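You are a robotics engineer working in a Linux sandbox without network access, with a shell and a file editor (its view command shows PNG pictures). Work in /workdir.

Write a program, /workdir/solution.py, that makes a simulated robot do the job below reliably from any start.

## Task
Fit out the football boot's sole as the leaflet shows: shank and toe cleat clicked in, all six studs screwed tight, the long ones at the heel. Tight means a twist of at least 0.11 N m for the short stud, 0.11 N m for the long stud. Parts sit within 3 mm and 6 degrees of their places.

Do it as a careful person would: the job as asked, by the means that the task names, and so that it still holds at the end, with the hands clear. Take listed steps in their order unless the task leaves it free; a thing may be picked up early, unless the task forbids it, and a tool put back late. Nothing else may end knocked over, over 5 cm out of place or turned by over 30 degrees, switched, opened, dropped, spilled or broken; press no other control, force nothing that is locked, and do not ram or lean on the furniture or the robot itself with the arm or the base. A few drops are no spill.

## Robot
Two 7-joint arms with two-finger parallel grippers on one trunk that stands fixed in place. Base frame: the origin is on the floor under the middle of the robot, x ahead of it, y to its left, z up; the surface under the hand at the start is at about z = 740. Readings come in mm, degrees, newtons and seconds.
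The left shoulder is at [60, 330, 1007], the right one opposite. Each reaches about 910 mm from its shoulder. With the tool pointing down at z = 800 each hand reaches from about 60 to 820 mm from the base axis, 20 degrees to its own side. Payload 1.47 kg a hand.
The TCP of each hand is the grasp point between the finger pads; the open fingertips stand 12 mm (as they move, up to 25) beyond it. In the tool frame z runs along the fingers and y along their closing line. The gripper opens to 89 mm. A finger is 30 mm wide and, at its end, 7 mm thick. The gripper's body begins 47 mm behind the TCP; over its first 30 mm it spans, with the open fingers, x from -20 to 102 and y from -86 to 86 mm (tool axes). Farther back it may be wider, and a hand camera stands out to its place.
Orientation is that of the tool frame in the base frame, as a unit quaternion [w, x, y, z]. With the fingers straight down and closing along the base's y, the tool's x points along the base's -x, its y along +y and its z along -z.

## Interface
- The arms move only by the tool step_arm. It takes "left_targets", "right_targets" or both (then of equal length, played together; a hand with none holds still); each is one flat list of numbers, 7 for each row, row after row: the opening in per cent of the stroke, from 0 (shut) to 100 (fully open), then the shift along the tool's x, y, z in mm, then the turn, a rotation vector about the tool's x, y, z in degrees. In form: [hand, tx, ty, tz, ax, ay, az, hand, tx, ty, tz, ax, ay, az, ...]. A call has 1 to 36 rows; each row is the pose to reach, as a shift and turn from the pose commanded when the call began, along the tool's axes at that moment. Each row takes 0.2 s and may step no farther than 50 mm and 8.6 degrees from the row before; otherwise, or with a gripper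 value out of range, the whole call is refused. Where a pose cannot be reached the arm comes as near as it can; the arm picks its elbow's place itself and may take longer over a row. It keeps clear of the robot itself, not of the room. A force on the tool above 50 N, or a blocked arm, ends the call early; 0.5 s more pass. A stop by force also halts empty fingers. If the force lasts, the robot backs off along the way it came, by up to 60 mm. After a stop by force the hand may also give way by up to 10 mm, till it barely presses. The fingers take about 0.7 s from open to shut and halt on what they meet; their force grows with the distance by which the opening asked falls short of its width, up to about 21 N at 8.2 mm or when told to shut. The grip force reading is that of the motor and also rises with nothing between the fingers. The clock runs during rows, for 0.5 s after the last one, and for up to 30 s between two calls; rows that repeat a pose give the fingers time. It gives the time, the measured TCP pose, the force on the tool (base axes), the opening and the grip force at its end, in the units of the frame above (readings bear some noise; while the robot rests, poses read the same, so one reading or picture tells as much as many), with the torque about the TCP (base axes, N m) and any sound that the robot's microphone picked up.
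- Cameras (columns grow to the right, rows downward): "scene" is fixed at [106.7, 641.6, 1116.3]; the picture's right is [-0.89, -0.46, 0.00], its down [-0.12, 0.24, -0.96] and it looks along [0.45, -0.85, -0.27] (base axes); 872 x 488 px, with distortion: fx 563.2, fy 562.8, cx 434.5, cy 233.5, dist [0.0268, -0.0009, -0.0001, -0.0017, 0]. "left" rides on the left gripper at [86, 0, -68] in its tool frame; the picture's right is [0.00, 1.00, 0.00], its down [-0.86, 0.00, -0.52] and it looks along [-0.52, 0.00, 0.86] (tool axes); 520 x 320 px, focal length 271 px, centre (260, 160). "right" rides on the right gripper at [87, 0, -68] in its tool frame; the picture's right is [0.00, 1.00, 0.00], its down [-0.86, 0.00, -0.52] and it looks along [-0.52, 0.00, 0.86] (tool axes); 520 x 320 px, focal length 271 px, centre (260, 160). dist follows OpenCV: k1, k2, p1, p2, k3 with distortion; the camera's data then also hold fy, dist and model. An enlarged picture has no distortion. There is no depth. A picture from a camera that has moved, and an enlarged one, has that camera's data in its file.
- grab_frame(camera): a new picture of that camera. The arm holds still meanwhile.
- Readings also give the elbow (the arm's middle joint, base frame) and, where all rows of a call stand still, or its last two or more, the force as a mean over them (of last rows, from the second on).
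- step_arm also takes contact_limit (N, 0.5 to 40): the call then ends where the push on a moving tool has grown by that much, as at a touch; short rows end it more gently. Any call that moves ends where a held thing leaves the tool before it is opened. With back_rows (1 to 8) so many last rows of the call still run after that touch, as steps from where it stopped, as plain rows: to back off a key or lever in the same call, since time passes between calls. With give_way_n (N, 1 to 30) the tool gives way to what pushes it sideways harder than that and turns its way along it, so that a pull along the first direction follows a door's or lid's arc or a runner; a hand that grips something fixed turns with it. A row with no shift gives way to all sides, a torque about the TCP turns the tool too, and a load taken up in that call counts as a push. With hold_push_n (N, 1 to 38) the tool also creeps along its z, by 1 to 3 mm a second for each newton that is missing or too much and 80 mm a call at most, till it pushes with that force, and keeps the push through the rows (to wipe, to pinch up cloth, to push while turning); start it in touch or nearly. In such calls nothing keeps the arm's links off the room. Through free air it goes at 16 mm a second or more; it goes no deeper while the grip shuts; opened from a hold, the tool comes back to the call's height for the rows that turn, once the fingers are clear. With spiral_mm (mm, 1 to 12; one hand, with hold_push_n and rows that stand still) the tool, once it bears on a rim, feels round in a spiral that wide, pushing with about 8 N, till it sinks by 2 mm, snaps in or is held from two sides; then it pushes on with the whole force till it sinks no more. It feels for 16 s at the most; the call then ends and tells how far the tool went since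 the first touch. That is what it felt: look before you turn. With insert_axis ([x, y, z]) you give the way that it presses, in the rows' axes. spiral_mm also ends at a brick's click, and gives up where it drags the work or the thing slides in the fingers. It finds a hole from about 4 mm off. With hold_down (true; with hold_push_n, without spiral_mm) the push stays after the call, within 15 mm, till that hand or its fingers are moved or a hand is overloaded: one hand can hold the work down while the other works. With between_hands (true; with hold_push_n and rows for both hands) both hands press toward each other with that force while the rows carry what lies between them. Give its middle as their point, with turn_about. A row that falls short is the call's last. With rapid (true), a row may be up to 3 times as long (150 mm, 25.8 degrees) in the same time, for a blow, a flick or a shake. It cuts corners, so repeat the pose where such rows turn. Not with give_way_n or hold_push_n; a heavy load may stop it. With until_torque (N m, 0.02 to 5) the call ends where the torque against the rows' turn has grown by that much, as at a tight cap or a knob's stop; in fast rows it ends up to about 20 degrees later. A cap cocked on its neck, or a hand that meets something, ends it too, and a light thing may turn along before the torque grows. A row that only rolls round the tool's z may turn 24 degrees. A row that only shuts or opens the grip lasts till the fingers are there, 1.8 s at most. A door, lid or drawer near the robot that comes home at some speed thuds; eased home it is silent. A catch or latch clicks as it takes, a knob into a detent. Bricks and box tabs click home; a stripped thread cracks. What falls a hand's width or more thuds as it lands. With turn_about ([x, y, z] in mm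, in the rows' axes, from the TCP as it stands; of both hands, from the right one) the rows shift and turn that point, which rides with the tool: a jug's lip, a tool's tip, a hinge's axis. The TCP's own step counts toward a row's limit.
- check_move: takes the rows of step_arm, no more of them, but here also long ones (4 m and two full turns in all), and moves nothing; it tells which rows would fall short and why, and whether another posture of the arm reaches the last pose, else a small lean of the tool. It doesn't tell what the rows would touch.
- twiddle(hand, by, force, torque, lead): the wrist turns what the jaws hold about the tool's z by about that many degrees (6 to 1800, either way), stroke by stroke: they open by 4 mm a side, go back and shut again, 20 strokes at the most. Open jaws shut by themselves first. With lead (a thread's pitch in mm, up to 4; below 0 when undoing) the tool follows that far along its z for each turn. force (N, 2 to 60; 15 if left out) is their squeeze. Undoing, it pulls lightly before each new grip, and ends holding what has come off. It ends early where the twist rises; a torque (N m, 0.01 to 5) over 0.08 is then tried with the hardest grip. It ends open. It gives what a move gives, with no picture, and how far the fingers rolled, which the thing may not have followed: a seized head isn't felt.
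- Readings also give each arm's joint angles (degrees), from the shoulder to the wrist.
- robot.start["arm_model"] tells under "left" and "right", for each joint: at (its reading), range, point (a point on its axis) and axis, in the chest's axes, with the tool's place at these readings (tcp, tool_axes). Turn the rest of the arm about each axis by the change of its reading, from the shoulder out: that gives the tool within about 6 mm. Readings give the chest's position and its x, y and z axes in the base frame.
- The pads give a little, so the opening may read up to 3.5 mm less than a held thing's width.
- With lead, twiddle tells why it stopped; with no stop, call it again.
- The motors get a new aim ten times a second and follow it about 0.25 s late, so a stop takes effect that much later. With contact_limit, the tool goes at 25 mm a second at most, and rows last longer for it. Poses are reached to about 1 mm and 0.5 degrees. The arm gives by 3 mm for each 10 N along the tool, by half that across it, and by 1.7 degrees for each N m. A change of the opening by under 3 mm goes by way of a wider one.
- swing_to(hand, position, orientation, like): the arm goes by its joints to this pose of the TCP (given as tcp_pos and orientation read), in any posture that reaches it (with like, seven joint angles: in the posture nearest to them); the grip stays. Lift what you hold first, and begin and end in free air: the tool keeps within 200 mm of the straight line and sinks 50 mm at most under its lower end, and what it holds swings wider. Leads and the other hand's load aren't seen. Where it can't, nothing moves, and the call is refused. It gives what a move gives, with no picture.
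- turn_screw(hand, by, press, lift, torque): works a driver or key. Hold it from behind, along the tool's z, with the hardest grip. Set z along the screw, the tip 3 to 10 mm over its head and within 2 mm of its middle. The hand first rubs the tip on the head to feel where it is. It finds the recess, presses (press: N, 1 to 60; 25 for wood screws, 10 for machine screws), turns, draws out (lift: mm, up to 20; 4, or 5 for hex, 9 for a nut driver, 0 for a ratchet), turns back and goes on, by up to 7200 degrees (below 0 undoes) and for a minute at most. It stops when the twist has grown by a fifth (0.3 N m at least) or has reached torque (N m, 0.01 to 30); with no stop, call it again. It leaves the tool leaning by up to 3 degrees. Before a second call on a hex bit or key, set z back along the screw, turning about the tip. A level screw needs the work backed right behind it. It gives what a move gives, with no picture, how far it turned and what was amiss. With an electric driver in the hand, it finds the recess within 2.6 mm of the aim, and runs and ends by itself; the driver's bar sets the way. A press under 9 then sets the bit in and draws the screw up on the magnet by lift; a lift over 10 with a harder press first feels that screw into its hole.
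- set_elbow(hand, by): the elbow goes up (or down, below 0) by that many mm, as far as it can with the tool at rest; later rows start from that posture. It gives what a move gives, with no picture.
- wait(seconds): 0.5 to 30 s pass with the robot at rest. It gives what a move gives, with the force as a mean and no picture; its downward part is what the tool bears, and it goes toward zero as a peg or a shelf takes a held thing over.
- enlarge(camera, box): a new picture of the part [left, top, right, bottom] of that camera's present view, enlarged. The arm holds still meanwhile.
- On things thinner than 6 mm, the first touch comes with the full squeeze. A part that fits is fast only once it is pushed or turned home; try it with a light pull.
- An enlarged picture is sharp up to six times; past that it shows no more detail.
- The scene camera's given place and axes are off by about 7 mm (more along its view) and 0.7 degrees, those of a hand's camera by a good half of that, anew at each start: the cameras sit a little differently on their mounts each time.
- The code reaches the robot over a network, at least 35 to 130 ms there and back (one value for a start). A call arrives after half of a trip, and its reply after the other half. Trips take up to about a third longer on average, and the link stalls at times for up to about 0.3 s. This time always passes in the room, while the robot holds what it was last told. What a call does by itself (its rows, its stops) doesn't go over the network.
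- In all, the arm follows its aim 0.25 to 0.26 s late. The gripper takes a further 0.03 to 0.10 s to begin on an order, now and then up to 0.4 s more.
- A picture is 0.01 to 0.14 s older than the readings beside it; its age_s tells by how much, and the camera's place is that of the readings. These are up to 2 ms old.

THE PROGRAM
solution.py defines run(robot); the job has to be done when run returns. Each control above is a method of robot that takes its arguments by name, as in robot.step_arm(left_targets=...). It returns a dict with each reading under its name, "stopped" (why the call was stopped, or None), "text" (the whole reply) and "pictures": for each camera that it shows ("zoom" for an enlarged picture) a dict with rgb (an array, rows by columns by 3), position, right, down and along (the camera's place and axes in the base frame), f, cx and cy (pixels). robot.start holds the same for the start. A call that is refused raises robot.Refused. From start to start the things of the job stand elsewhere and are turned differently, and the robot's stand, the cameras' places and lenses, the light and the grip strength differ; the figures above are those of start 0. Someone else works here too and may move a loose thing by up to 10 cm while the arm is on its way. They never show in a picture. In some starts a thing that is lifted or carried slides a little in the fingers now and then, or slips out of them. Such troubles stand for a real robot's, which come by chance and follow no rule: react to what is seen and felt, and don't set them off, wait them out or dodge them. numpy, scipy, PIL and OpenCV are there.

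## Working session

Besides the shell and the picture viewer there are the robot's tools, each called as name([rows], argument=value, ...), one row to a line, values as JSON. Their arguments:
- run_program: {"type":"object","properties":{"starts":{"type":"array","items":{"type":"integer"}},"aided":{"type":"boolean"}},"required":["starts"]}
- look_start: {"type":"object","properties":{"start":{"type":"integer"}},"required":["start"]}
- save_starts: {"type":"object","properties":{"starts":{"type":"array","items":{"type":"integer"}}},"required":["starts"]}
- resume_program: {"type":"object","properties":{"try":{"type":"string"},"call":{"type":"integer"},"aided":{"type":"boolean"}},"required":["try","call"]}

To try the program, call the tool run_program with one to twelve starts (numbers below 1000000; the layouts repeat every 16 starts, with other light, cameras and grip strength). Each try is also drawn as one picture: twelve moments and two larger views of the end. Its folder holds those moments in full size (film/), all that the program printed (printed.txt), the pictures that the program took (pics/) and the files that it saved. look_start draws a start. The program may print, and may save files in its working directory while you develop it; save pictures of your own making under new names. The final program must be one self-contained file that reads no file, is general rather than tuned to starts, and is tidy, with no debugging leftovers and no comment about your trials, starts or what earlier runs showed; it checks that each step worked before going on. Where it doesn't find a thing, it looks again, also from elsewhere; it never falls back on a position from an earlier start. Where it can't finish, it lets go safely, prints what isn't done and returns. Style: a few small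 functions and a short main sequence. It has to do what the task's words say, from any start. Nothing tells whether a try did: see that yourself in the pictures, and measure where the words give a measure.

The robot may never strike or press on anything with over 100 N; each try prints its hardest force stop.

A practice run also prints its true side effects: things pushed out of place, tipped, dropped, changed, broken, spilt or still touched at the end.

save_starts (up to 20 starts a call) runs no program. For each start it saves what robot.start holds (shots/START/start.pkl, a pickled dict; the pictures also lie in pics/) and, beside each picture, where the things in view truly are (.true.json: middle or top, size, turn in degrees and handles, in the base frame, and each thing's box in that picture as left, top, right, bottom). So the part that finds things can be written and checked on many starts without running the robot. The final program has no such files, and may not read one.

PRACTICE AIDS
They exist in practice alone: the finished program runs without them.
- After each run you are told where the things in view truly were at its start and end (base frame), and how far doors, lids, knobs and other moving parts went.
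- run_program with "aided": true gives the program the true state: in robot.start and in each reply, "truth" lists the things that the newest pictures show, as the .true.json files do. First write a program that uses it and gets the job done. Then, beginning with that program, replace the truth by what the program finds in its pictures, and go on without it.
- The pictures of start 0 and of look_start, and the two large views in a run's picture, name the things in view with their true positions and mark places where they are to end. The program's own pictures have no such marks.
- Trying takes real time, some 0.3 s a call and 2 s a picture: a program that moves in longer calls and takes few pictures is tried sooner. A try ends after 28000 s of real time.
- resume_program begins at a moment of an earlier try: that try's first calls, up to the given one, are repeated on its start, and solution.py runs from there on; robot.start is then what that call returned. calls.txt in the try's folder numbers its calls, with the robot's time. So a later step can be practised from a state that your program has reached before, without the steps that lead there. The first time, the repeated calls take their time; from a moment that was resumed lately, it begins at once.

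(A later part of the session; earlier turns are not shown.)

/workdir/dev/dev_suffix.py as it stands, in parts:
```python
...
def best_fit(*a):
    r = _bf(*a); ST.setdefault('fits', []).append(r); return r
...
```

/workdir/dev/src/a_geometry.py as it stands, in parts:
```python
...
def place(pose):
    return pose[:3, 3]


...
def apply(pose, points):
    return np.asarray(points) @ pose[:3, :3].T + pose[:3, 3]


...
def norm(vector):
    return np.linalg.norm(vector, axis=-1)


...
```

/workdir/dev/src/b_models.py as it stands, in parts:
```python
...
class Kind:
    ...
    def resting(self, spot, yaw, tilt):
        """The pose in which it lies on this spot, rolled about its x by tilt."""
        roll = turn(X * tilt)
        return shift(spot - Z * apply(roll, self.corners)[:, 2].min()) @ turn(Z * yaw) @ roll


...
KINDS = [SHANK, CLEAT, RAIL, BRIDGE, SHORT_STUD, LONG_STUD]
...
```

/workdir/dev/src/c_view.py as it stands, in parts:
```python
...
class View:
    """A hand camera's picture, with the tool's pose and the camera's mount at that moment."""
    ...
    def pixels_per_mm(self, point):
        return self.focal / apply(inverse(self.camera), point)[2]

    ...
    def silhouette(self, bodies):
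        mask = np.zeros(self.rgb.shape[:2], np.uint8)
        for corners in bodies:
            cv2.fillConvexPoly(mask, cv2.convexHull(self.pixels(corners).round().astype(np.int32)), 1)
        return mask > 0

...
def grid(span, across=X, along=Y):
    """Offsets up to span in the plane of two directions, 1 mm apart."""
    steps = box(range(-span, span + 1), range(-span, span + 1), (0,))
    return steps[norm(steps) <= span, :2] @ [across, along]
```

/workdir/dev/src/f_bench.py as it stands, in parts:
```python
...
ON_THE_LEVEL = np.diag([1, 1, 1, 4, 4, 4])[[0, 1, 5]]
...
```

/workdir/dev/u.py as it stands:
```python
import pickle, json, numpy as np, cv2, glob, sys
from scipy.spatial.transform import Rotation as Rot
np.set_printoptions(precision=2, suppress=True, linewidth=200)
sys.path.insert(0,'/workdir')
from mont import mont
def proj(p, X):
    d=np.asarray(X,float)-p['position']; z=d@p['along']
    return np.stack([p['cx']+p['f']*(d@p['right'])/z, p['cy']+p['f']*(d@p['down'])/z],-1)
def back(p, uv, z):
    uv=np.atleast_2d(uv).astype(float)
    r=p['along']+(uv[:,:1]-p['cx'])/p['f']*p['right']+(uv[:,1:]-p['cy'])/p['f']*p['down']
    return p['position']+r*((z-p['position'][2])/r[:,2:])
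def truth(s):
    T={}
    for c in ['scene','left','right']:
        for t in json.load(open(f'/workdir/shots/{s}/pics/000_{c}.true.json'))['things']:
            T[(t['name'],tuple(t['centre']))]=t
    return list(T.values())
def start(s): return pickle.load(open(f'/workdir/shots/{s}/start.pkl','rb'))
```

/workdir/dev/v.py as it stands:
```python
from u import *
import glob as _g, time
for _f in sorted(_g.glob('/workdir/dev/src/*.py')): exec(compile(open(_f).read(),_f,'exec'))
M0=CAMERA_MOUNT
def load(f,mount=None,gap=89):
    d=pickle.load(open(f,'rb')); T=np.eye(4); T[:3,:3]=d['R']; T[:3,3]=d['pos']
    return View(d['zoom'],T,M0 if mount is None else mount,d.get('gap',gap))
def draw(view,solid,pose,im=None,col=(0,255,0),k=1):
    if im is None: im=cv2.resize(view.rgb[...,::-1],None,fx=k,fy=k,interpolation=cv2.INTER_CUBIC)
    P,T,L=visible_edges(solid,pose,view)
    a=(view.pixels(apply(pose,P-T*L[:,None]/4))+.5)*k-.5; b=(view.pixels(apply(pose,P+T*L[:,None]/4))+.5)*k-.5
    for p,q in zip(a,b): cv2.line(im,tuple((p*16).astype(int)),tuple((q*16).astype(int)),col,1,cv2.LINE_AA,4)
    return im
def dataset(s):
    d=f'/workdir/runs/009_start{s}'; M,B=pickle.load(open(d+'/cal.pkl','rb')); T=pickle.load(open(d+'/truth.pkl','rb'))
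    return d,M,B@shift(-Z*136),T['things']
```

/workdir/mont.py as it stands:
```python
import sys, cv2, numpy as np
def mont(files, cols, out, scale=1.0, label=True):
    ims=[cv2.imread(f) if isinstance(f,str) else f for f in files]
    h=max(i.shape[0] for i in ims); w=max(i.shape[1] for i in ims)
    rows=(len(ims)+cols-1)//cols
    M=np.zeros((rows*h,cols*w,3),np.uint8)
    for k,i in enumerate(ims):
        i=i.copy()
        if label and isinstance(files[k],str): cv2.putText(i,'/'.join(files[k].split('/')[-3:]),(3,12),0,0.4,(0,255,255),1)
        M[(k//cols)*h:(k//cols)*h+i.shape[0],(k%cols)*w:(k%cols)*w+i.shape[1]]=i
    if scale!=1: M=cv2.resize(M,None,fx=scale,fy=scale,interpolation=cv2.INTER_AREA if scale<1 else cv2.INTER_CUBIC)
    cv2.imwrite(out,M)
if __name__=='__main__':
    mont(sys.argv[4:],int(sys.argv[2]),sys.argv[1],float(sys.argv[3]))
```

```bash
cd /workdir; sed -e "s/the force on the tool changed by as much as was asked.*got/CONTACT/; s/stopped in row//" runs/010_start8/log.txt | cut -c1-250 | head -150
```

```text
[27 45s] boot [443.   29.2 739.9] y-0 t0 [(array([ 3.9, -2.5, -9. ]), array([-0.3,  0.4, -0. ])), (array([ 2.5,  0.2, -5.4]), array([-0.1, -0.1, -0. ]))]
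[33 56s]   identify  [580.4  83.6 747.9] -> forefoot rail 0.83 [555.9  95.9 744.4] y155 t0 | true [557.0, 97.0, 744.0] y155 t0 1s
[34 56s]   identify  [438.4 272.9 747.9] -> heel bridge 0.78 [431.5 301.3 744.4] y110 t0 | true [431.0, 303.0, 744.0] y-70 t0 1s
[35 56s]   identify  [537.5 292.1 747.9] -> toe cleat 0.64 [536.7 305.2 744.4] y98 t180 | true [536.0, 308.0, 747.0] y7 t0 1s
[36 56s]   identify  [ 593.2 -216.5  747.9] -> long stud 0.64 [ 596.  -223.7  749.4] y18 t0 | true [597.0, -221.0, 752.0] y-162 t0 2s
[37 56s]   identify  [535.2  45.8 747.9] -> short stud 0.63 [535.7  41.4 749.4] y49 t0 | true [537.0, 43.0, 750.0] y-12 t0 2s
[38 56s]   identify  [ 251.3 -184.   747.9] -> short stud 0.55 [ 248.3 -190.8  749.4] y50 t0 | true [253.0, -187.0, 750.0] y50 t0 2s
[39 56s]   identify ['shank', 'short stud', 'long stud'] [464.1 -26.4 880.9] -> none best 0.35  4s
[40 56s]   identify  [ 578.4 -111.8  747.9] -> short stud 0.59 [ 580.9 -112.3  749.4] y46 t0 | true [582.0, -111.0, 750.0] y-74 t0 2s
[43 73s]   identify  [569.7 399.  747.9] -> shank 0.68 [551.6 395.5 748.4] y5 t0 | true [552.0, 396.0, 746.0] y6 t0 2s
[44 73s]   identify ['short stud', 'long stud'] [636.  231.7 747.9] -> none best 0.22 | true [537.0, 43.0, 750.0] y-12 t0 1s
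[49 82s]   identify  [325.4  15.2 747.9] -> forefoot rail 0.81 [343.3  40.4 744.4] y51 t0 | true [343.0, 40.0, 744.0] y-129 t0 1s
[50 82s]   identify  [ 257.9 -112.2  747.9] -> long stud 0.70 [ 255.1 -116.2  749.4] y12 t0 | true [255.0, -118.0, 752.0] y-48 t0 1s
[51 82s]   identify  [ 256.3 -178.   747.9] -> short stud 0.65 [ 252.2 -185.1  749.4] y-10 t0 | true [253.0, -187.0, 750.0] y50 t0 1s
[52 82s]   identify  [ 364.8 -109.3  747.9] -> short stud 0.61 [ 360.8 -114.   749.4] y38 t0 | true [361.0, -115.0, 750.0] y-141 t0 1s
[62 100s] survey missing [] leaflet True
[62 100s]   plan shank at [551.6 395.5 748.4] y5 t0 left cost 1.3 tilt 0->0 roll -2->-58 side -0 depth 3.0 w 15.5/30 to [445.   92.2 881.4] y-90 t0 0s
[67 109s]   identify  [551.6 395.5 748.4] -> shank 0.74 [551.8 395.9 748.4] y6 t0 | true [552.0, 396.0, 746.0] y6 t0 1s
[67 109s]   plan shank at [551.8 395.9 748.4] y6 t0 left cost 0.8 tilt 0->0 roll -2->-58 side -0 depth 3.0 w 15.5/30 to [445.   92.2 881.4] y-90 t0 0s
[81 126s]   picked gap 16.2 of 15.5
[85 132s]   in hand shank score 0.60 slide [-1.   0.   1.8] pitch 2.7 gap 16.2 used True expected [443.6  92.2 903.1] y-90 t0 | true [444.0, 92.0, 901.0] y-90 t0
[91 140s]     left step_arm {'contact_limit': 6} [445.0, 90.9, 903.8] F [-0.9, 2.9, 1.5] gap 16.2 ['heard: snap', " 15 (left hand): CONTACT"]
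[91 140s]   lowered, high by -1.3 xy off [-0.1 -0.4]
[94 143s]   on sole shank True score 0.75 off [0.1 0.  0. ] yaw 0.1 | true [445.0, 92.0, 879.0] y-90 t0
[94 143s] DONE shank real 187
[94 143s]   plan toe cleat at [536.7 305.2 744.4] y98 t180 left cost 2.9 tilt 0->0 roll 11->-7 side -0 depth 2.0 w 27.9/42 to [303.  229.2 744.4] y60 t180 1s
[97 150s]   identify  [536.7 305.2 744.4] -> toe cleat 0.62 [535.4 308.4 748.9] y96 t0 | true [536.0, 308.0, 747.0] y7 t0 0s
[97 150s]   plan toe cleat at [535.4 308.4 748.9] y96 t0 left cost 1.6 tilt 0->0 roll -81->43 side -0 depth 3.0 w 11.7/26 to [441.  -27.1 881.9] y180 t0 0s
[101 156s]   identify  [535.4 308.4 748.9] -> toe cleat 0.66 [535.5 308.6 748.9] y97 t0 | true [536.0, 308.0, 747.0] y7 t0 0s
[101 156s]   plan toe cleat at [535.5 308.6 748.9] y97 t0 left cost 1.1 tilt 0->0 roll -80->43 side -0 depth 3.0 w 11.7/26 to [441.  -27.1 881.9] y180 t0 0s
[115 173s]   picked gap 11.9 of 11.7
[119 178s]   in hand toe cleat score 0.51 slide [-2.5  0.   2.9] pitch 1.3 gap 11.9 used True expected [440.7 -26.3 904.1] y-180 t0 | true [440.0, -26.0, 902.0] y90 t1
[122 184s]     left step_arm {'contact_limit': 6} [444.5, -27.6, 907.2] F [-0.1, 0.1, 0.0] gap 11.9 [" 15 (left hand): CONTACT"]
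[122 184s]   lowered, high by 0.5 xy off [ 3.  -0.5]
[123 188s]     left step_arm {'hold_push_n': 10, 'spiral_mm': 4} [441.5, -26.7, 903.9] F [-0.1, 0.1, 1.5] gap 11.9 ['the left tool went since the first touch: [-3.2, 1.2, -3.0]', 'heard: snap', ' 3 (left hand): it sank and bears again, or is held fro
[126 191s]   on sole toe cleat True score 0.66 off [-0.7  0.2  0. ] yaw -0.5 | true [441.0, -27.0, 880.0] y89 t0
[126 191s] DONE toe cleat real 244
[126 191s]   plan forefoot rail at [555.9  95.9 744.4] y155 t0 left cost 4.7 tilt 0->0 roll -0->-53 side 11 depth 3.0 w 20.8/35 to [467.5  29.1 877.4] y90 t0 0s
[129 195s]   identify  [555.9  95.9 744.4] -> forefoot rail 0.82 [556.8  96.7 744.4] y154 t0 | true [557.0, 97.0, 744.0] y155 t0 1s
[129 195s]   plan forefoot rail at [556.8  96.7 744.4] y154 t0 left cost 4.0 tilt 0->0 roll -0->-53 side 11 depth 2.0 w 20.8/35 to [467.5  29.1 877.4] y90 t0 0s
[143 212s]   picked gap 20.7 of 20.8
[147 217s]   in hand forefoot rail score 0.67 slide [-0.6  0.  -0.3] pitch -0.4 gap 20.7 used False expected [467.3  28.8 900.1] y90 t0 | true [467.0, 29.0, 900.0] y90 t0
[153 226s]     left step_arm {'contact_limit': 6} [467.5, 17.5, 899.7] F [0.3, -0.5, -0.2] gap 20.7 [" 16 (left hand): CONTACT"]
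[153 226s]   lowered, high by -0.7 xy off [ 0.1 -0.5]
[156 229s]   on sole forefoot rail True score 0.77 off [-0.1 -0.2  0. ] yaw -0.0 | true [467.0, 29.0, 877.0] y90 t0
[156 229s] DONE forefoot rail real 290
[156 229s]   plan forefoot rail at [343.3  40.4 744.4] y51 t0 left cost 11.2 tilt 20->20 roll -84->-50 side -11 depth 2.0 w 20.8/35 to [418.5  29.2 877.4] y90 t0 0s
[159 233s]   identify  [343.3  40.4 744.4] -> forefoot rail 0.81 [342.7  39.8 744.4] y51 t0 | true [343.0, 40.0, 744.0] y-129 t0 1s
[159 233s]   plan forefoot rail at [342.7  39.8 744.4] y51 t0 left cost 10.2 tilt 20->20 roll -83->-50 side -11 depth 2.0 w 20.8/35 to [418.5  29.2 877.4] y90 t0 0s
[173 250s]   picked gap 20.7 of 20.8
[177 255s]   in hand forefoot rail score 0.58 slide [-0.1  0.   0.9] pitch -0.8 gap 20.7 used False expected [418.4  29.1 900. ] y90 t0 | true [418.0, 29.0, 899.0] y-90 t0
[183 264s]     left step_arm {'contact_limit': 6} [418.7, 30.8, 903.2] F [-0.2, 0.5, 1.1] gap 20.7 [" 16 (left hand): CONTACT"]
[183 264s]   lowered, high by 0.4 xy off [ 0.3 -0.8]
[186 267s]   on sole forefoot rail True score 0.77 off [0.8 0.  0. ] yaw 0.1 | true [419.0, 29.0, 877.0] y-90 t0
[186 267s] DONE forefoot rail real 329
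[186 267s]   plan heel bridge at [431.5 301.3 744.4] y110 t0 left cost 5.0 tilt 0->0 roll -66->27 side -0 depth 2.0 w 20.8/35 to [445.1 136.2 877.4] y180 t0 0s
[189 271s]   identify  [431.5 301.3 744.4] -> heel bridge 0.83 [431.1 303.2 744.4] y110 t0 | true [431.0, 303.0, 744.0] y-70 t0 1s
[189 271s]   plan heel bridge at [431.1 303.2 744.4] y110 t0 left cost 4.5 tilt 0->0 roll -66->27 side -0 depth 2.0 w 20.8/35 to [445.1 136.2 877.4] y180 t0 0s
[203 288s]   picked gap 20.8 of 20.8
[207 293s]   in hand heel bridge score 0.64 slide [-0.2  0.  -0. ] pitch -0.5 gap 20.8 used False expected [443.9 136.2 900.3] y180 t0 | true [443.0, 136.0, 900.0] y0 t0
[213 301s]     left step_arm {'contact_limit': 6} [445.2, 136.2, 902.3] F [-0.1, 0.9, 0.2] gap 20.8 [" 11 (left hand): CONTACT"]
[213 301s]   lowered, high by 1.9 xy off [ 0.1 -0.1]
[214 317s]     left step_arm {'hold_push_n': 10, 'spiral_mm': 4} [446.1, 137.9, 900.9] F [-0.9, 0.7, 0.9] gap 20.8 ['the left tool went since the first touch: [0.7, 1.7, -1.3]', ' 3 (left hand): it sank and bears again, or is held from two sides; the
[217 320s]   on sole heel bridge True score 0.83 off [0.2 0.2 0. ] yaw -0.8 | true [445.0, 136.0, 877.0] y-1 t0
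[217 320s] DONE heel bridge real 398
[217 320s]   plan short stud at [ 252.2 -185.1  749.4] y-10 t0 right cost 1.2 tilt 0->0 roll 13->-13 side -0 depth 3.0 w 16.8/31 to [418.4   5.2 889. ] y-30 t0 5s
[222 332s]   identify  [ 252.2 -185.1  749.4] -> short stud 0.67 [ 252.7 -187.3  749.4] y50 t0 | true [253.0, -187.0, 750.0] y50 t0 1s
[222 332s]   plan short stud at [ 252.7 -187.3  749.4] y50 t0 right cost 0.7 tilt 0->0 roll 14->-13 side 0 depth 3.0 w 16.8/31 to [418.4   5.2 889. ] y30 t0 5s
[236 354s]   picked gap 16.6 of 16.8
[240 359s]   in hand short stud score 0.44 slide [ 0.4  0.  -0.1] pitch 0.2 gap 16.6 used False expected [417.4   5.1 911.9] y30 t0 | true [418.0, 5.0, 912.0] y29 t0
[246 367s]     right step_arm {'contact_limit': 6} [418.4, 5.0, 911.1] F [-0.4, 0.6, 1.0] gap 16.6 [" 16 (right hand): CONTACT"]
[246 367s]   lowered, high by 0.0 xy off [-0.  -0.3]
[249 370s]   on sole short stud True score 0.65 off [ 0.4 -0.5  0. ] yaw 30.0 | true [418.0, 5.0, 889.0] y30 t0
[256 436s]     right twiddle {'hand': 'right', 'by': 1080, 'lead': 0.8, 'torque': 0.15} [418.3, 4.4, 910.8] F [-0.9, -0.7, 0.2] gap 25.7 ['fingers rolled: 1040.0', 'strokes: 7']
[262 476s]     right twiddle {'hand': 'right', 'by': 450, 'lead': 0.8, 'torque': 0.15} [417.9, 5.0, 909.5] F [0.0, 0.6, 0.0] gap 25.7 ['fingers rolled: 450.0', 'strokes: 4']
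[268 515s]     right twiddle {'hand': 'right', 'by': 450, 'lead': 0.8, 'torque': 0.15} [418.2, 5.3, 909.9] F [0.6, 0.7, 0.2] gap 25.7 ['fingers rolled: 401.0', 'strokes: 5', 'stopped: the twist at the wrist rose to the torque asked for']
[274 531s]     right twiddle {'hand': 'right', 'by': 450, 'lead': 0.8, 'torque': 0.15} [418.2, 5.3, 910.8] F [0.4, -0.6, -0.2] gap 25.7 ['fingers rolled: 2.0', 'strokes: 2', 'stopped: the twist at the wrist rose to the torque asked for']
[276 533s]   on sole short stud True score 0.65 off [ 0.1 -0.4  0. ] yaw 40.3 | true [418.0, 5.0, 885.0] y-80 t0
[276 533s] DONE short stud real 653
[276 533s]   plan short stud at [ 580.9 -112.3  749.4] y46 t0 right cost 1.3 tilt 0->0 roll 23->-10 side -0 depth 3.0 w 16.8/31 to [467.4   5.1 889. ] y30 t0 4s
[279 541s]   identify  [ 580.9 -112.3  749.4] -> short stud 0.66 [ 582.5 -110.9  749.4] y46 t0 | true [582.0, -111.0, 750.0] y-74 t0 1s
[279 541s]   plan short stud at [ 582.5 -110.9  749.4] y46 t0 right cost 0.8 tilt 0->0 roll 23->-10 side -0 depth 3.0 w 16.8/31 to [467.4   5.1 889. ] y30 t0 4s
[293 563s]   picked gap 17.0 of 16.8
[297 567s]   in hand short stud score 0.47 slide [ 0.7  0.  -0.8] pitch -0.5 gap 17.0 used False expected [467.4   4.3 910.4] y30 t0 | true [467.0, 4.0, 911.0] y-90 t3
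[303 576s]     right step_arm {'contact_limit': 6} [467.5, 5.2, 911.2] F [0.5, -0.2, -0.1] gap 16.7 [" 16 (right hand): CONTACT"]
[303 576s]   lowered, high by 0.1 xy off [-0.   0.1]
[306 579s]   on sole short stud True score 0.64 off [0.5 0.  0. ] yaw 30.5 | true [467.0, 5.0, 889.0] y-90 t0
[313 644s]     right twiddle {'hand': 'right', 'by': 1080, 'lead': 0.8, 'torque': 0.15} [467.9, 5.2, 911.0] F [0.3, -0.2, -0.1] gap 25.9 ['fingers rolled: 1050.0', 'strokes: 7']
[319 684s]     right twiddle {'hand': 'right', 'by': 450, 'lead': 0.8, 'torque': 0.15} [467.6, 5.3, 910.1] F [0.2, 0.3, 0.0] gap 25.9 ['fingers rolled: 450.0', 'strokes: 4']
[325 723s]     right twiddle {'hand': 'right', 'by': 450, 'lead': 0.8, 'torque': 0.15} [466.8, 5.2, 909.6] F [0.0, 0.7, 0.4] gap 25.9 ['fingers rolled: 401.0', 'strokes: 5', 'stopped: the twist at the wrist rose to the torque asked for']
[331 739s]     right twiddle {'hand': 'right', 'by': 450, 'lead': 0.8, 'torque': 0.15} [467.6, 5.0, 910.4] F [0.0, 0.1, -0.1] gap 25.9 ['fingers rolled: 2.0', 'strokes: 2', 'stopped: the twist at the wrist rose to the torque asked for']
[333 741s]   on sole short stud True score 0.64 off [-0.3 -0.3  0. ] yaw 41.1 | true [467.0, 5.0, 885.0] y161 t0
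[333 741s] DONE short stud real 901
[333 741s]   plan short stud at [535.7  41.4 749.4] y49 t0 left cost 6.3 tilt 30->30 roll 79->7 side -8 depth 3.0 w 16.8/31 to [418.6  53.2 889. ] y-30 t0 4s
[338 756s]   identify  [535.7  41.4 749.4] -> short stud 0.58 [536.4  42.6 749.4] y48 t0 | true [537.0, 43.0, 750.0] y-12 t0 1s
[338 756s]   plan short stud at [536.4  42.6 749.4] y48 t0 left cost 5.8 tilt 30->30 roll 79->7 side -8 depth 3.0 w 16.8/31 to [418.6  53.2 889. ] y-30 t0 4s
[352 777s] pick_up FAILED: the fingers missed the short stud
[356 782s]   identify  [573.1 107.3 747.9] -> short stud 0.57 [572.5 116.1 748.3] y2 t90 | true [574.0, 116.0, 748.0] y2 t90 1s
[356 782s]   hunt ok
[356 782s]   plan short stud at [ 360.8 -114.   749.4] y38 t0 right cost 4.0 tilt 0->0 roll -28->-27 side -11 depth 3.0 w 19.4/33 to [263.  -30.8 749.4] y60 t0 47s
[361 820s]   identify  [ 360.8 -114.   749.4] -> short stud 0.62 [ 360.8 -115.4  749.4] y38 t0 | true [361.0, -115.0, 750.0] y-141 t0 1s
[361 820s]   plan short stud at [ 360.8 -115.4  749.4] y38 t0 right cost 3.5 tilt 0->0 roll -28->-27 side -11 depth 3.0 w 19.4/33 to [263.  -30.8 749.4] y60 t0 44s
[375 866s]   picked gap 19.3 of 19.4
[379 871s]   in hand short stud score 0.44 slide [0.2 0.  0.4] pitch 1.3 gap 19.3 used False expected [264.  -31.8 772.1] y60 t0 | true [264.0, -32.0, 772.0] y-120 t1
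[384 878s]     right step_arm {'contact_limit': 6} [253.3, -36.4, 771.5] F [0.1, 0.0, 0.9] gap 19.3 [" 14 (right hand): CONTACT"]
[384 878s]   lowered, high by 0.0 xy off [-0.2  0. ]
[387 881s]   identify  [263.  -30.8 749.4] -> short stud 0.66 [262.8 -31.3 749.4] y61 t0 | true [263.0, -31.0, 750.0] y-120 t0 1s
[387 881s]   plan short stud at [262.8 -31.3 749.4] y61 t0 left cost 1.4 tilt 0->0 roll 1->7 side 0 depth 3.0 w 16.8/31 to [418.6  53.2 889. ] y90 t0 0s
[393 892s]   identify  [262.8 -31.3 749.4] -> short stud 0.63 [262.9 -31.2 749.4] y60 t0 | true [263.0, -31.0, 750.0] y-120 t0 1s
[393 892s]   plan short stud at [262.9 -31.2 749.4] y60 t0 left cost 0.9 tilt 0->0 roll 1->7 side 0 depth 3.0 w 16.8/31 to [418.6  53.2 889. ] y90 t0 0s
[407 909s]   picked gap 17.1 of 16.8
[411 913s]   in hand short stud score 0.50 slide [ 0.5  0.  -1.3] pitch -0.4 gap 17.1 used False expected [417.9  53.3 911. ] y90 t0 | true [417.0, 54.0, 912.0] y-90 t1
[417 921s]     left step_arm {'contact_limit': 6} [419.0, 52.6, 910.8] F [2.0, 1.6, 0.5] gap 17.1 [" 13 (left hand): CONTACT"]
[417 921s]   lowered, high by -0.3 xy off [ 0.5 -0.6]
[420 924s]   on sole short stud True score 0.64 off [ 0.1 -0.2  0. ] yaw 29.6 | true [418.0, 53.0, 889.0] y-90 t0
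[427 991s]     left twiddle {'hand': 'left', 'by': 1080, 'lead': 0.8, 'torque': 0.15} [418.9, 53.0, 910.8] F [0.0, -0.2, 0.1] gap 25.9 ['fingers rolled: 1080.0', 'strokes: 7']
[433 1032s]     left twiddle {'hand': 'left', 'by': 450, 'lead': 0.8, 'torque': 0.15} [418.0, 52.9, 909.8] F [0.4, 0.1, -0.2] gap 25.9 ['fingers rolled: 450.0', 'strokes: 4']
[439 1071s]     left twiddle {'hand': 'left', 'by': 450, 'lead': 0.8, 'torque': 0.15} [418.3, 53.2, 910.0] F [-0.5, 0.7, 0.2] gap 25.9 ['fingers rolled: 376.0', 'strokes: 5', 'stopped: the twist at the wrist rose to the torque asked for']
[443 1085s]     left twiddle {'hand': 'left', 'by': 450, 'lead': 0.8, 'torque': 0.15} [418.6, 53.0, 910.8] F [0.5, 0.5, 0.0] gap 25.9 ['fingers rolled: 2.0', 'strokes: 2', 'stopped: the twist at the wrist rose to the torque asked for']
[445 1086s]   on sole short stud True score 0.62 off [0.1 0.2 0. ] yaw 41.5 | true [418.0, 53.0, 885.0] y161 t0
[445 1086s] DONE short stud real 1320
[445 1086s]   plan short stud at [572.5 116.1 748.3] y2 t90 left cost 11.1 tilt 0->49 roll -64->-8 side 11 depth 3.0 w 19.4/33 to [303.  229.2 748.5] y60 t41 28s
[448 1118s]   identify  [572.5 116.1 748.3] -> short stud 0.60 [573.8 116.5 748.3] y2 t90 | true [574.0, 116.0, 748.0] y2 t90 1s
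[448 1118s]   plan short stud at [573.8 116.5 748.3] y2 t90 left cost 10.6 tilt 0->49 roll -64->-8 side 11 depth 3.0 w 19.4/33 to [303.  229.2 748.5] y60 t41 28s
[462 1163s]   picked gap 19.4 of 19.4
[464 1169s]     left step_arm {} [325.9, 219.8, 959.8] F [0.3, 0.4, -1.0] gap 19.4 ['left hand out of reach, approached as far as the arm can: row 13 (row 13: joint 2, 4 at its end (1 is at the shoulder); short by 12.0 mm and 3.0 degrees)']
[465 1169s]     left step_arm {} [326.1, 219.7, 958.9] F [-0.1, -0.3, 0.0] gap 19.4 ['left hand out of reach, approached as far as the arm can: row 1 (row 1: joint 2, 4 at its end (1 is at the shoulder); short by 42.0 mm and 2.0 degrees)']
[466 1169s]   in hand short stud score 0.62 slide [ 2.5  0.  -1.7] pitch -1.5 gap 19.4 used True expected [333.  217.  935.4] y55 t47 | true [333.0, 217.0, 936.0] y9 t47
[467 1170s]     left step_arm {} [327.4, 220.2, 956.8] F [1.1, 0.9, 0.2] gap 19.4 ['left hand out of reach, approached as far as the arm can: row 1 (row 1: joint 2, 4 at its end (1 is at the shoulder); short by 17.0 mm and 1.0 degrees)']
[468 1171s]     left step_arm {} [327.4, 220.0, 955.8] F [0.6, -0.1, 0.1] gap 19.4 ['left hand out of reach, approached as far as the arm can: row 1 (row 1: joint 2, 4 at its end (1 is at the shoulder); short by 17.0 mm and 1.0 degrees)']
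[469 1172s]     left step_arm {} [328.3, 219.4, 954.7] F [-0.7, -0.2, 0.4] gap 19.4 ['left hand out of reach, approached as far as the arm can: row 1 (row 1: joint 2, 4 at its end (1 is at the shoulder); short by 17.0 mm and 1.0 degrees)']
[470 1173s]     left step_arm {} [328.1, 219.5, 952.8] F [0.1, -0.5, -0.6] gap 19.4 ['left hand out of reach, approached as far as the arm can: row 1 (row 1: joint 2, 4 at its end (1 is at the shoulder); short by 19.0 mm and 1.0 degrees)']
[471 1173s]     left step_arm {} [329.0, 219.1, 951.6] F [0.8, -1.1, -0.4] gap 19.4 ['left hand out of reach, approached as far as the arm can: row 1 (row 1: joint 2, 4 at its end (1 is at the shoulder); short by 18.0 mm and 1.0 degrees)']
[471 1173s] lower FAILED: the left arm fell short
[475 1179s]   in hand short stud score 0.60 slide [ 2.4  0.  -1.7] pitch -2.2 gap 19.4 used True expected [573.1 115.7 768.9] y2 t90 | true [573.0, 115.0, 770.0] y2 t90
[481 1187s]     left step_arm {'contact_limit': 3} [574.0, 108.6, 770.4] F [0.7, 0.6, -0.1] gap 19.4 [" 12 (left hand): CONTACT"]
[481 1187s]   lowered, high by 1.4 xy off [-0.1  2.3]
[495 1208s]   identify  [ 685.  -145.1  747.9] -> short stud 0.41 [ 682.5 -141.7  748.6] y-144 t39 | true [574.0, 118.0, 748.0] y2 t90 1s
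[495 1208s]   hunt ok
[495 1208s] plan FAILED: the fingers cannot get at the short stud
[506 1234s]   identify ['short stud'] [457.2 -93.7 747.9] -> none best 0.20 | true [467.0, 5.0, 885.0] y161 t0 1s
[519 1252s]   identify  [572.5 105.7 747.9] -> short stud 0.52 [572.9 116.8 748.3] y2 t90 | true [574.0, 118.0, 748.0] y2 t90 1s
[519 1252s]   hunt ok
[519 1252s]   plan short stud at [572.9 116.8 748.3] y2 t90 left cost 11.1 tilt 0->49 roll -64->-4 side 11 depth 3.0 w 19.4/33 to [263.   29.2 748.5] y30 t41 30s
[522 1288s]   identify  [572.9 116.8 748.3] -> short stud 0.60 [573.8 117.7 748.3] y2 t90 | true [574.0, 118.0, 748.0] y2 t90 1s
[522 1288s]   plan short stud at [573.8 117.7 748.3] y2 t90 left cost 10.6 tilt 0->49 roll -64->-4 side 11 depth 3.0 w 19.4/33 to [263.   29.2 748.5] y30 t41 30s
[536 1334s]   picked gap 19.4 of 19.4
[540 1340s]   in hand short stud score 0.58 slide [ 2.6  0.  -2.6] pitch -1.4 gap 19.4 used True expected [261.6  27.9 772. ] y30 t41 | true [261.0, 28.0, 772.0] y-22 t41
[546 1348s]     left step_arm {'contact_limit': 6} [259.1, 37.0, 771.1] F [-1.0, 0.9, 1.5] gap 19.4 [" 10 (left hand): CONTACT"]
[546 1348s]   lowered, high by 3.7 xy off [ 1.  -0.8]
```

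```bash
cd /workdir; sed -e "s/the force on the tool changed by as much as was asked.*got/CONTACT/; s/stopped in row//" runs/010_start8/log.txt | cut -c1-220 | sed -n 151,172p; python3 -c "
import pickle
s=pickle.load(open('shots/8/start.pkl','rb'))
for side in ('left',): 
    m=s['arm_model'][side]; print(m)
"; python3 mont.py m1.png 3 0.9 runs/010_start8/v338.png runs/010_start8/v355.png runs/010_start2/v71.png runs/010_start2/v35.png runs/010_start2/v33.png runs/010_start0/v73.png
```

```text
[549 1352s]   identify  [263.   29.2 748.5] -> short stud 0.59 [263.6  29.5 748.6] y30 t39 | true [264.0, 29.0, 749.0] y-23 t38 1s
[549 1352s]   plan short stud at [263.6  29.5 748.6] y30 t39 left cost 4.7 tilt 10->29 roll -4->4 side -4 depth 3.0 w 19.4/33 to [467.6  53.1 889. ] y60 t0 1s
[551 1357s]     left step_arm {} [264.4, 31.2, 961.1] F [0.2, 0.3, -0.7] gap 33.0 ['left hand out of reach, approached as far as the arm can: row 8 (row 8: joint 1 at its end (1 is at the shoulder); short by 1.0 mm and 7
[552 1358s]     left step_arm {} [264.6, 30.8, 956.0] F [0.5, -0.9, -0.2] gap 33.0 ['left hand out of reach, approached as far as the arm can: row 1 (row 1: joint 1 at its end (1 is at the shoulder); short by 38.0 mm and
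[553 1358s]   identify  [263.6  29.5 748.6] -> short stud 0.58 [262.9  30.  748.6] y30 t39 | true [264.0, 29.0, 749.0] y-23 t38 1s
[553 1358s]   plan short stud at [262.9  30.  748.6] y30 t39 left cost 4.7 tilt 10->29 roll -4->4 side -4 depth 3.0 w 19.4/33 to [467.6  53.1 889. ] y60 t0 1s
[555 1361s]     left step_arm {} [264.9, 30.8, 960.0] F [-1.0, 0.8, 0.1] gap 33.0 ['left hand out of reach, approached as far as the arm can: row 1 (row 1: joint 1 at its end (1 is at the shoulder); short by 2.0 mm and 7
[556 1362s]     left step_arm {} [265.4, 30.4, 955.3] F [-0.2, 0.9, -0.3] gap 33.0 ['left hand out of reach, approached as far as the arm can: row 1 (row 1: joint 1 at its end (1 is at the shoulder); short by 39.0 mm and
[557 1362s]   identify  [262.9  30.  748.6] -> short stud 0.57 [263.1  29.7 748.6] y30 t39 | true [264.0, 29.0, 749.0] y-23 t38 1s
[557 1362s]   plan short stud at [263.1  29.7 748.6] y30 t39 left cost 4.7 tilt 10->29 roll -4->4 side -4 depth 3.0 w 19.4/33 to [467.6  53.1 889. ] y60 t0 1s
[559 1365s]     left step_arm {} [266.6, 30.1, 961.2] F [0.7, 0.3, 0.2] gap 33.0 ['left hand out of reach, approached as far as the arm can: row 1 (row 1: joint 1 at its end (1 is at the shoulder); short by 3.0 mm and 7.
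[560 1366s]     left step_arm {} [266.8, 31.0, 951.3] F [0.6, 0.5, 0.0] gap 33.0 ['left hand out of reach, approached as far as the arm can: row 1 (row 1: joint 1 at its end (1 is at the shoulder); short by 33.0 mm and 2
[561 1366s]   identify  [263.1  29.7 748.6] -> short stud 0.59 [262.8  29.5 748.6] y30 t39 | true [264.0, 29.0, 749.0] y-23 t38 1s
[561 1366s]   plan short stud at [262.8  29.5 748.6] y30 t39 left cost 4.7 tilt 10->29 roll -4->4 side -4 depth 3.0 w 19.4/33 to [467.6  53.1 889. ] y60 t0 1s
[563 1370s]     left step_arm {} [267.7, 30.6, 960.3] F [-0.6, 0.5, 0.3] gap 33.0 ['left hand out of reach, approached as far as the arm can: row 1 (row 1: joint 1 at its end (1 is at the shoulder); short by 5.0 mm and 7
[564 1370s]     left step_arm {} [268.1, 30.0, 955.5] F [-0.1, -0.1, 0.8] gap 33.0 ['left hand out of reach, approached as far as the arm can: row 1 (row 1: joint 1 at its end (1 is at the shoulder); short by 38.0 mm and
[565 1370s]   identify  [262.8  29.5 748.6] -> short stud 0.57 [262.6  29.4 748.6] y31 t39 | true [264.0, 29.0, 749.0] y-23 t38 1s
[565 1370s]   plan short stud at [262.6  29.4 748.6] y31 t39 left cost 4.7 tilt 10->29 roll -3->4 side -4 depth 3.0 w 19.4/33 to [467.6  53.1 889. ] y60 t0 1s
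[567 1374s]     left step_arm {} [271.4, 28.0, 962.1] F [-0.1, -0.8, -0.4] gap 88.9 ['left hand out of reach, approached as far as the arm can: row 1 (row 1: joint 1 at its end (1 is at the shoulder); short by 31.0 mm an
[568 1374s]   hunt ok
[568 1374s]   plan short stud at [262.6  29.4 748.6] y31 t39 left cost 4.7 tilt 10->29 roll -3->4 side -4 depth 3.0 w 19.4/33 to [467.6  53.1 889. ] y60 t0 1s
[569 1376s]     left step_arm {} [271.3, 28.0, 962.1] F [0.2, -0.3, 0.5] gap 33.8 ['left hand out of reach, approached as far as the arm can: row 1 (row 1: joint 1 at its end (1 is at the shoulder); short by 5.0 mm and 4
{'at': [82.89, -39.71, -47.58, 122.98, -28.25, 86.69, -135.39], 'range': [[-175.0, 175.0], [-116.0, 118.0], [-175.0, 175.0], [-3.0, 181.0], [-175.0, 175.0], [-95.0, 178.0], [-175.0, 175.0]], 'point': [[60.0, 330.0, 0.0], [60.0, 330.0, 0.0], [36.8, 515.8, 225.4], [78.7, 493.5, 248.0], [350.8, 277.0, 296.6], [350.8, 277.0, 296.6], [405.0, 223.7, 199.7]], 'axis': [[0.0, 0.0, -1.0], [0.9923, 0.1238, 0.0], [0.0791, -0.634, -0.7693], [0.5991, 0.647, -0.4717], [-0.7114, 0.7005, 0.0572], [0.7017, 0.7125, 0.001], [-0.0011, -0.0003, 1.0]], 'slides': [False, False, False, False, False, False, False], 'tcp': [405.2, 223.7, 49.9], 'tool_axes': [[-1.0, -0.0009, -0.0011], [-0.0009, 1.0, 0.0003], [0.0011, 0.0003, -1.0]]}
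```

View /workdir/m1.png

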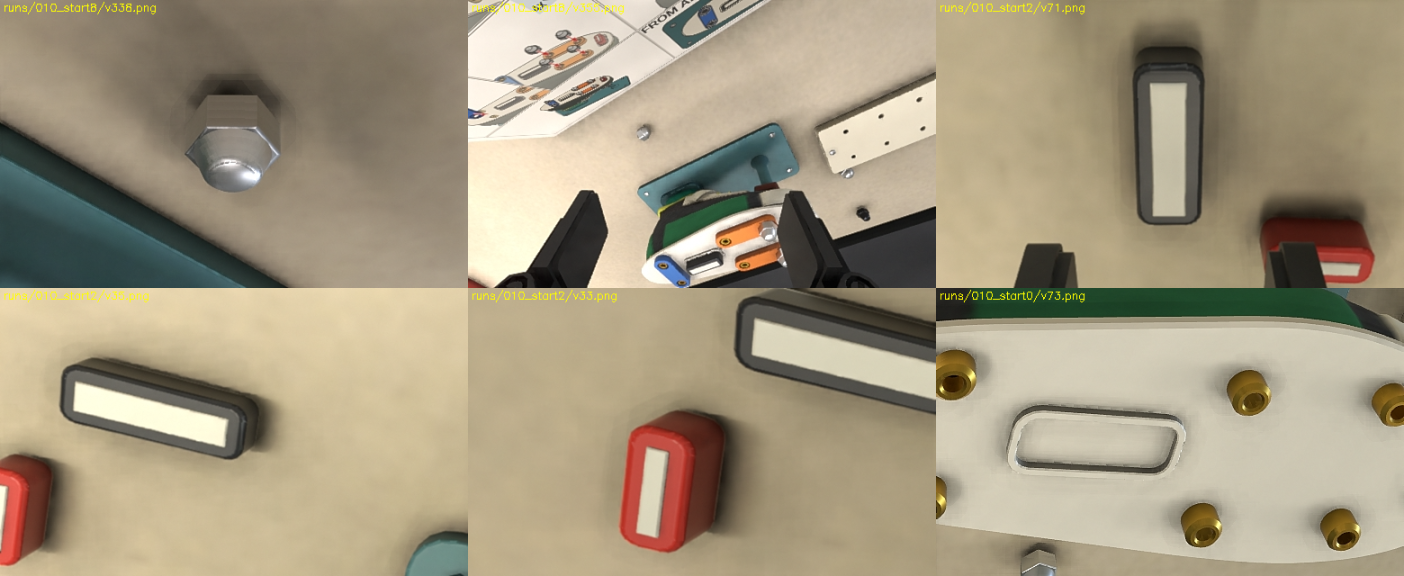

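```bash
cd /workdir/dev; cat >> v.py <<'E'
import os,re as _re
def rview(d,n):
    m=pickle.load(open(f'{d}/v{n}.pkl','rb')); m['rgb']=cv2.imread(f'{d}/v{n}.png')[...,::-1].copy()
    v=View(m,m['tool'],m['mount'],m['gap']); v.meta=m; return v
def recs(d,tag):
    for f in sorted(glob.glob(f'{d}/{tag}[0-9]*.pkl'),key=lambda f:int(_re.findall(r'(\d+)\.pkl',f)[0])):
        yield int(_re.findall(r'(\d+)\.pkl',f)[0]),pickle.load(open(f,'rb'))
KN={k.name:k for k in KINDS}
def rboot(d): return next(recs(d,'boot'))[1]['boot']
E
cat > t24.py <<'E'
from v import *
# colour statistics of true parts
rows=[]
def stats(v,k,pose):
    inside=v.silhouette([apply(pose,k.corners)])
    r=max(3,int(5*v.pixels_per_mm(place(pose))))
    ring_=cv2.dilate(inside.astype(np.uint8),np.ones((2*r+1,2*r+1)))>inside
    ring_&=~v.silhouette(v.fingers)
    l=v.light.mean(2)
    return np.percentile(l[inside],[15,30,50,70])-np.median(l[ring_]),np.percentile(l[inside],[15,30,50,70])-np.percentile(l,75),np.median(v.tint[inside],0)
seen=set()
for d in sorted(glob.glob('../runs/010_*')):
    B=rboot(d)
    for n,r in recs(d,'id'):
        v=rview(d,n)
        for t in v.meta['truth']:
            k=[k for k in KINDS if k.name in t['name']]
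            if not k or k[0].colour not in('black','silver') or norm(np.array(t['centre'])-r['point'])>30 or t['tilt']>5: continue
            k=k[0]; key=(d,*t['centre'],*(place(v.tool)/30).round())
            if key in seen: continue
            seen.add(key)
            p=k.resting(np.array([*t['centre'][:2],t['foot_top_z'][0]]),t['yaw'],0)
            s,p=best_fit(k.solid,[p],v,grid(4),ON_THE_LEVEL)
            a,b,c=stats(v,k,p); print(d[-3:],n,k.name,'%.2f'%s,a,b,c-v.meta['tint'])
E
export OMP_NUM_THREADS=1 OPENBLAS_NUM_THREADS=1; python3 t24.py | sort -k3,4 -s | awk 'NR%2==0' | cut -c1-150; python3 -c "
import pickle
s=pickle.load(open('/workdir/shots/8/start.pkl','rb'))
m=s['arm_model']['right']; print(m['at'],m['range'],m['axis'][0],m['tcp'])"
```

```text
rt0 95 long stud 0.68 [-1.38 -1.29 -1.14 -0.85] [-1.86 -1.77 -1.62 -1.33] [-0.08  0.12]
rt1 58 long stud 0.72 [-1.54 -1.4  -1.19 -0.93] [-1.72 -1.58 -1.37 -1.1 ] [-0.05  0.09]
rt2 47 long stud 0.73 [-1.53 -1.43 -1.33 -1.05] [-1.67 -1.57 -1.47 -1.19] [-0.05  0.08]
rt8 50 long stud 0.70 [-1.49 -1.34 -1.21 -0.91] [-1.67 -1.51 -1.39 -1.09] [-0.05  0.09]
rt0 355 shank 0.52 [-1.26 -1.09 -0.92  0.03] [-1.34 -1.18 -1.01 -0.05] [-0.05  0.09]
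rt0 81 shank 0.56 [-1.26 -1.11 -0.93  0.03] [-1.35 -1.2  -1.01 -0.06] [-0.05  0.09]
rt2 67 shank 0.63 [-1.26 -0.99 -0.61 -0.01] [-1.48 -1.2  -0.83 -0.23] [-0.05  0.05]
rt0 68 shank 0.67 [-0.88 -0.36 -0.18  0.44] [-1.04 -0.52 -0.34  0.28] [-0.04  0.09]
rt1 96 shank 0.67 [-0.72 -0.47 -0.41  0.51] [-0.97 -0.72 -0.65  0.26] [-0.05  0.1 ]
rt8 43 shank 0.67 [-1.   -0.77 -0.47  0.16] [-1.17 -0.94 -0.65 -0.01] [-0.05  0.08]
rt1 115 shank 0.71 [-0.91 -0.65 -0.5   0.31] [-1.15 -0.89 -0.74  0.07] [-0.05  0.09]
rt1 77 shank 0.72 [-0.78 -0.52 -0.41  0.54] [-1.12 -0.86 -0.75  0.19] [-0.05  0.09]
rt0 77 shank 0.73 [-0.94 -0.62 -0.43  0.38] [-1.12 -0.8  -0.61  0.2 ] [-0.05  0.08]
rt0 104 shank 0.74 [-0.79 -0.57 -0.29  0.47] [-1.07 -0.85 -0.57  0.19] [-0.05  0.09]
rt1 43 shank 0.74 [-0.72 -0.46 -0.28  0.5 ] [-1.02 -0.76 -0.58  0.2 ] [-0.05  0.1 ]
rt8 67 shank 0.74 [-0.9  -0.71 -0.5   0.27] [-1.19 -1.   -0.78 -0.01] [-0.05  0.07]
rt0 70 short stud 0.61 [-0.2  -0.13 -0.09 -0.04] [-0.58 -0.52 -0.47 -0.42] [-0.07  0.1 ]
rt0 72 short stud 0.60 [-0.29 -0.24 -0.21 -0.16] [-0.45 -0.4  -0.37 -0.32] [-0.07  0.1 ]
rt1 47 short stud 0.56 [-0.32 -0.23 -0.14  0.02] [-0.45 -0.36 -0.28 -0.11] [-0.05  0.08]
rt1 61 short stud 0.63 [-0.31 -0.25 -0.18 -0.09] [-0.52 -0.46 -0.4  -0.3 ] [-0.06  0.1 ]
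rt2 37 short stud 0.61 [-0.27 -0.23 -0.13 -0.01] [-0.38 -0.35 -0.24 -0.12] [-0.05  0.06]
rt2 51 short stud 0.64 [-0.38 -0.31 -0.23 -0.11] [-0.55 -0.48 -0.4  -0.29] [-0.06  0.08]
rt8 37 short stud 0.63 [-0.23 -0.16 -0.03  0.07] [-0.37 -0.3  -0.17 -0.07] [-0.04  0.06]
rt8 40 short stud 0.60 [-0.22 -0.16 -0.1   0.01] [-0.35 -0.29 -0.23 -0.12] [-0.04  0.06]
rt8 52 short stud 0.62 [0.12 0.19 0.22 0.3 ] [-0.41 -0.33 -0.3  -0.23] [-0.05  0.07]
rt8 279 short stud 0.66 [-0.18 -0.15 -0.09  0.01] [-0.37 -0.33 -0.27 -0.18] [-0.04  0.07]
rt8 361 short stud 0.62 [-0.19 -0.13 -0.04  0.06] [-0.5  -0.43 -0.35 -0.25] [-0.05  0.08]
rt8 393 short stud 0.63 [-0.36 -0.23 -0.11  0.  ] [-0.53 -0.41 -0.29 -0.17] [-0.05  0.08]
[82.89, -24.53, -48.32, 114.88, -18.23, 82.39, -140.25] [[-175.0, 175.0], [-116.0, 118.0], [-175.0, 175.0], [-3.0, 181.0], [-175.0, 175.0], [-95.0, 178.0], [-175.0, 175.0]] [0.0, 0.0, 1.0] [430.2, -170.7, 61.9]
```

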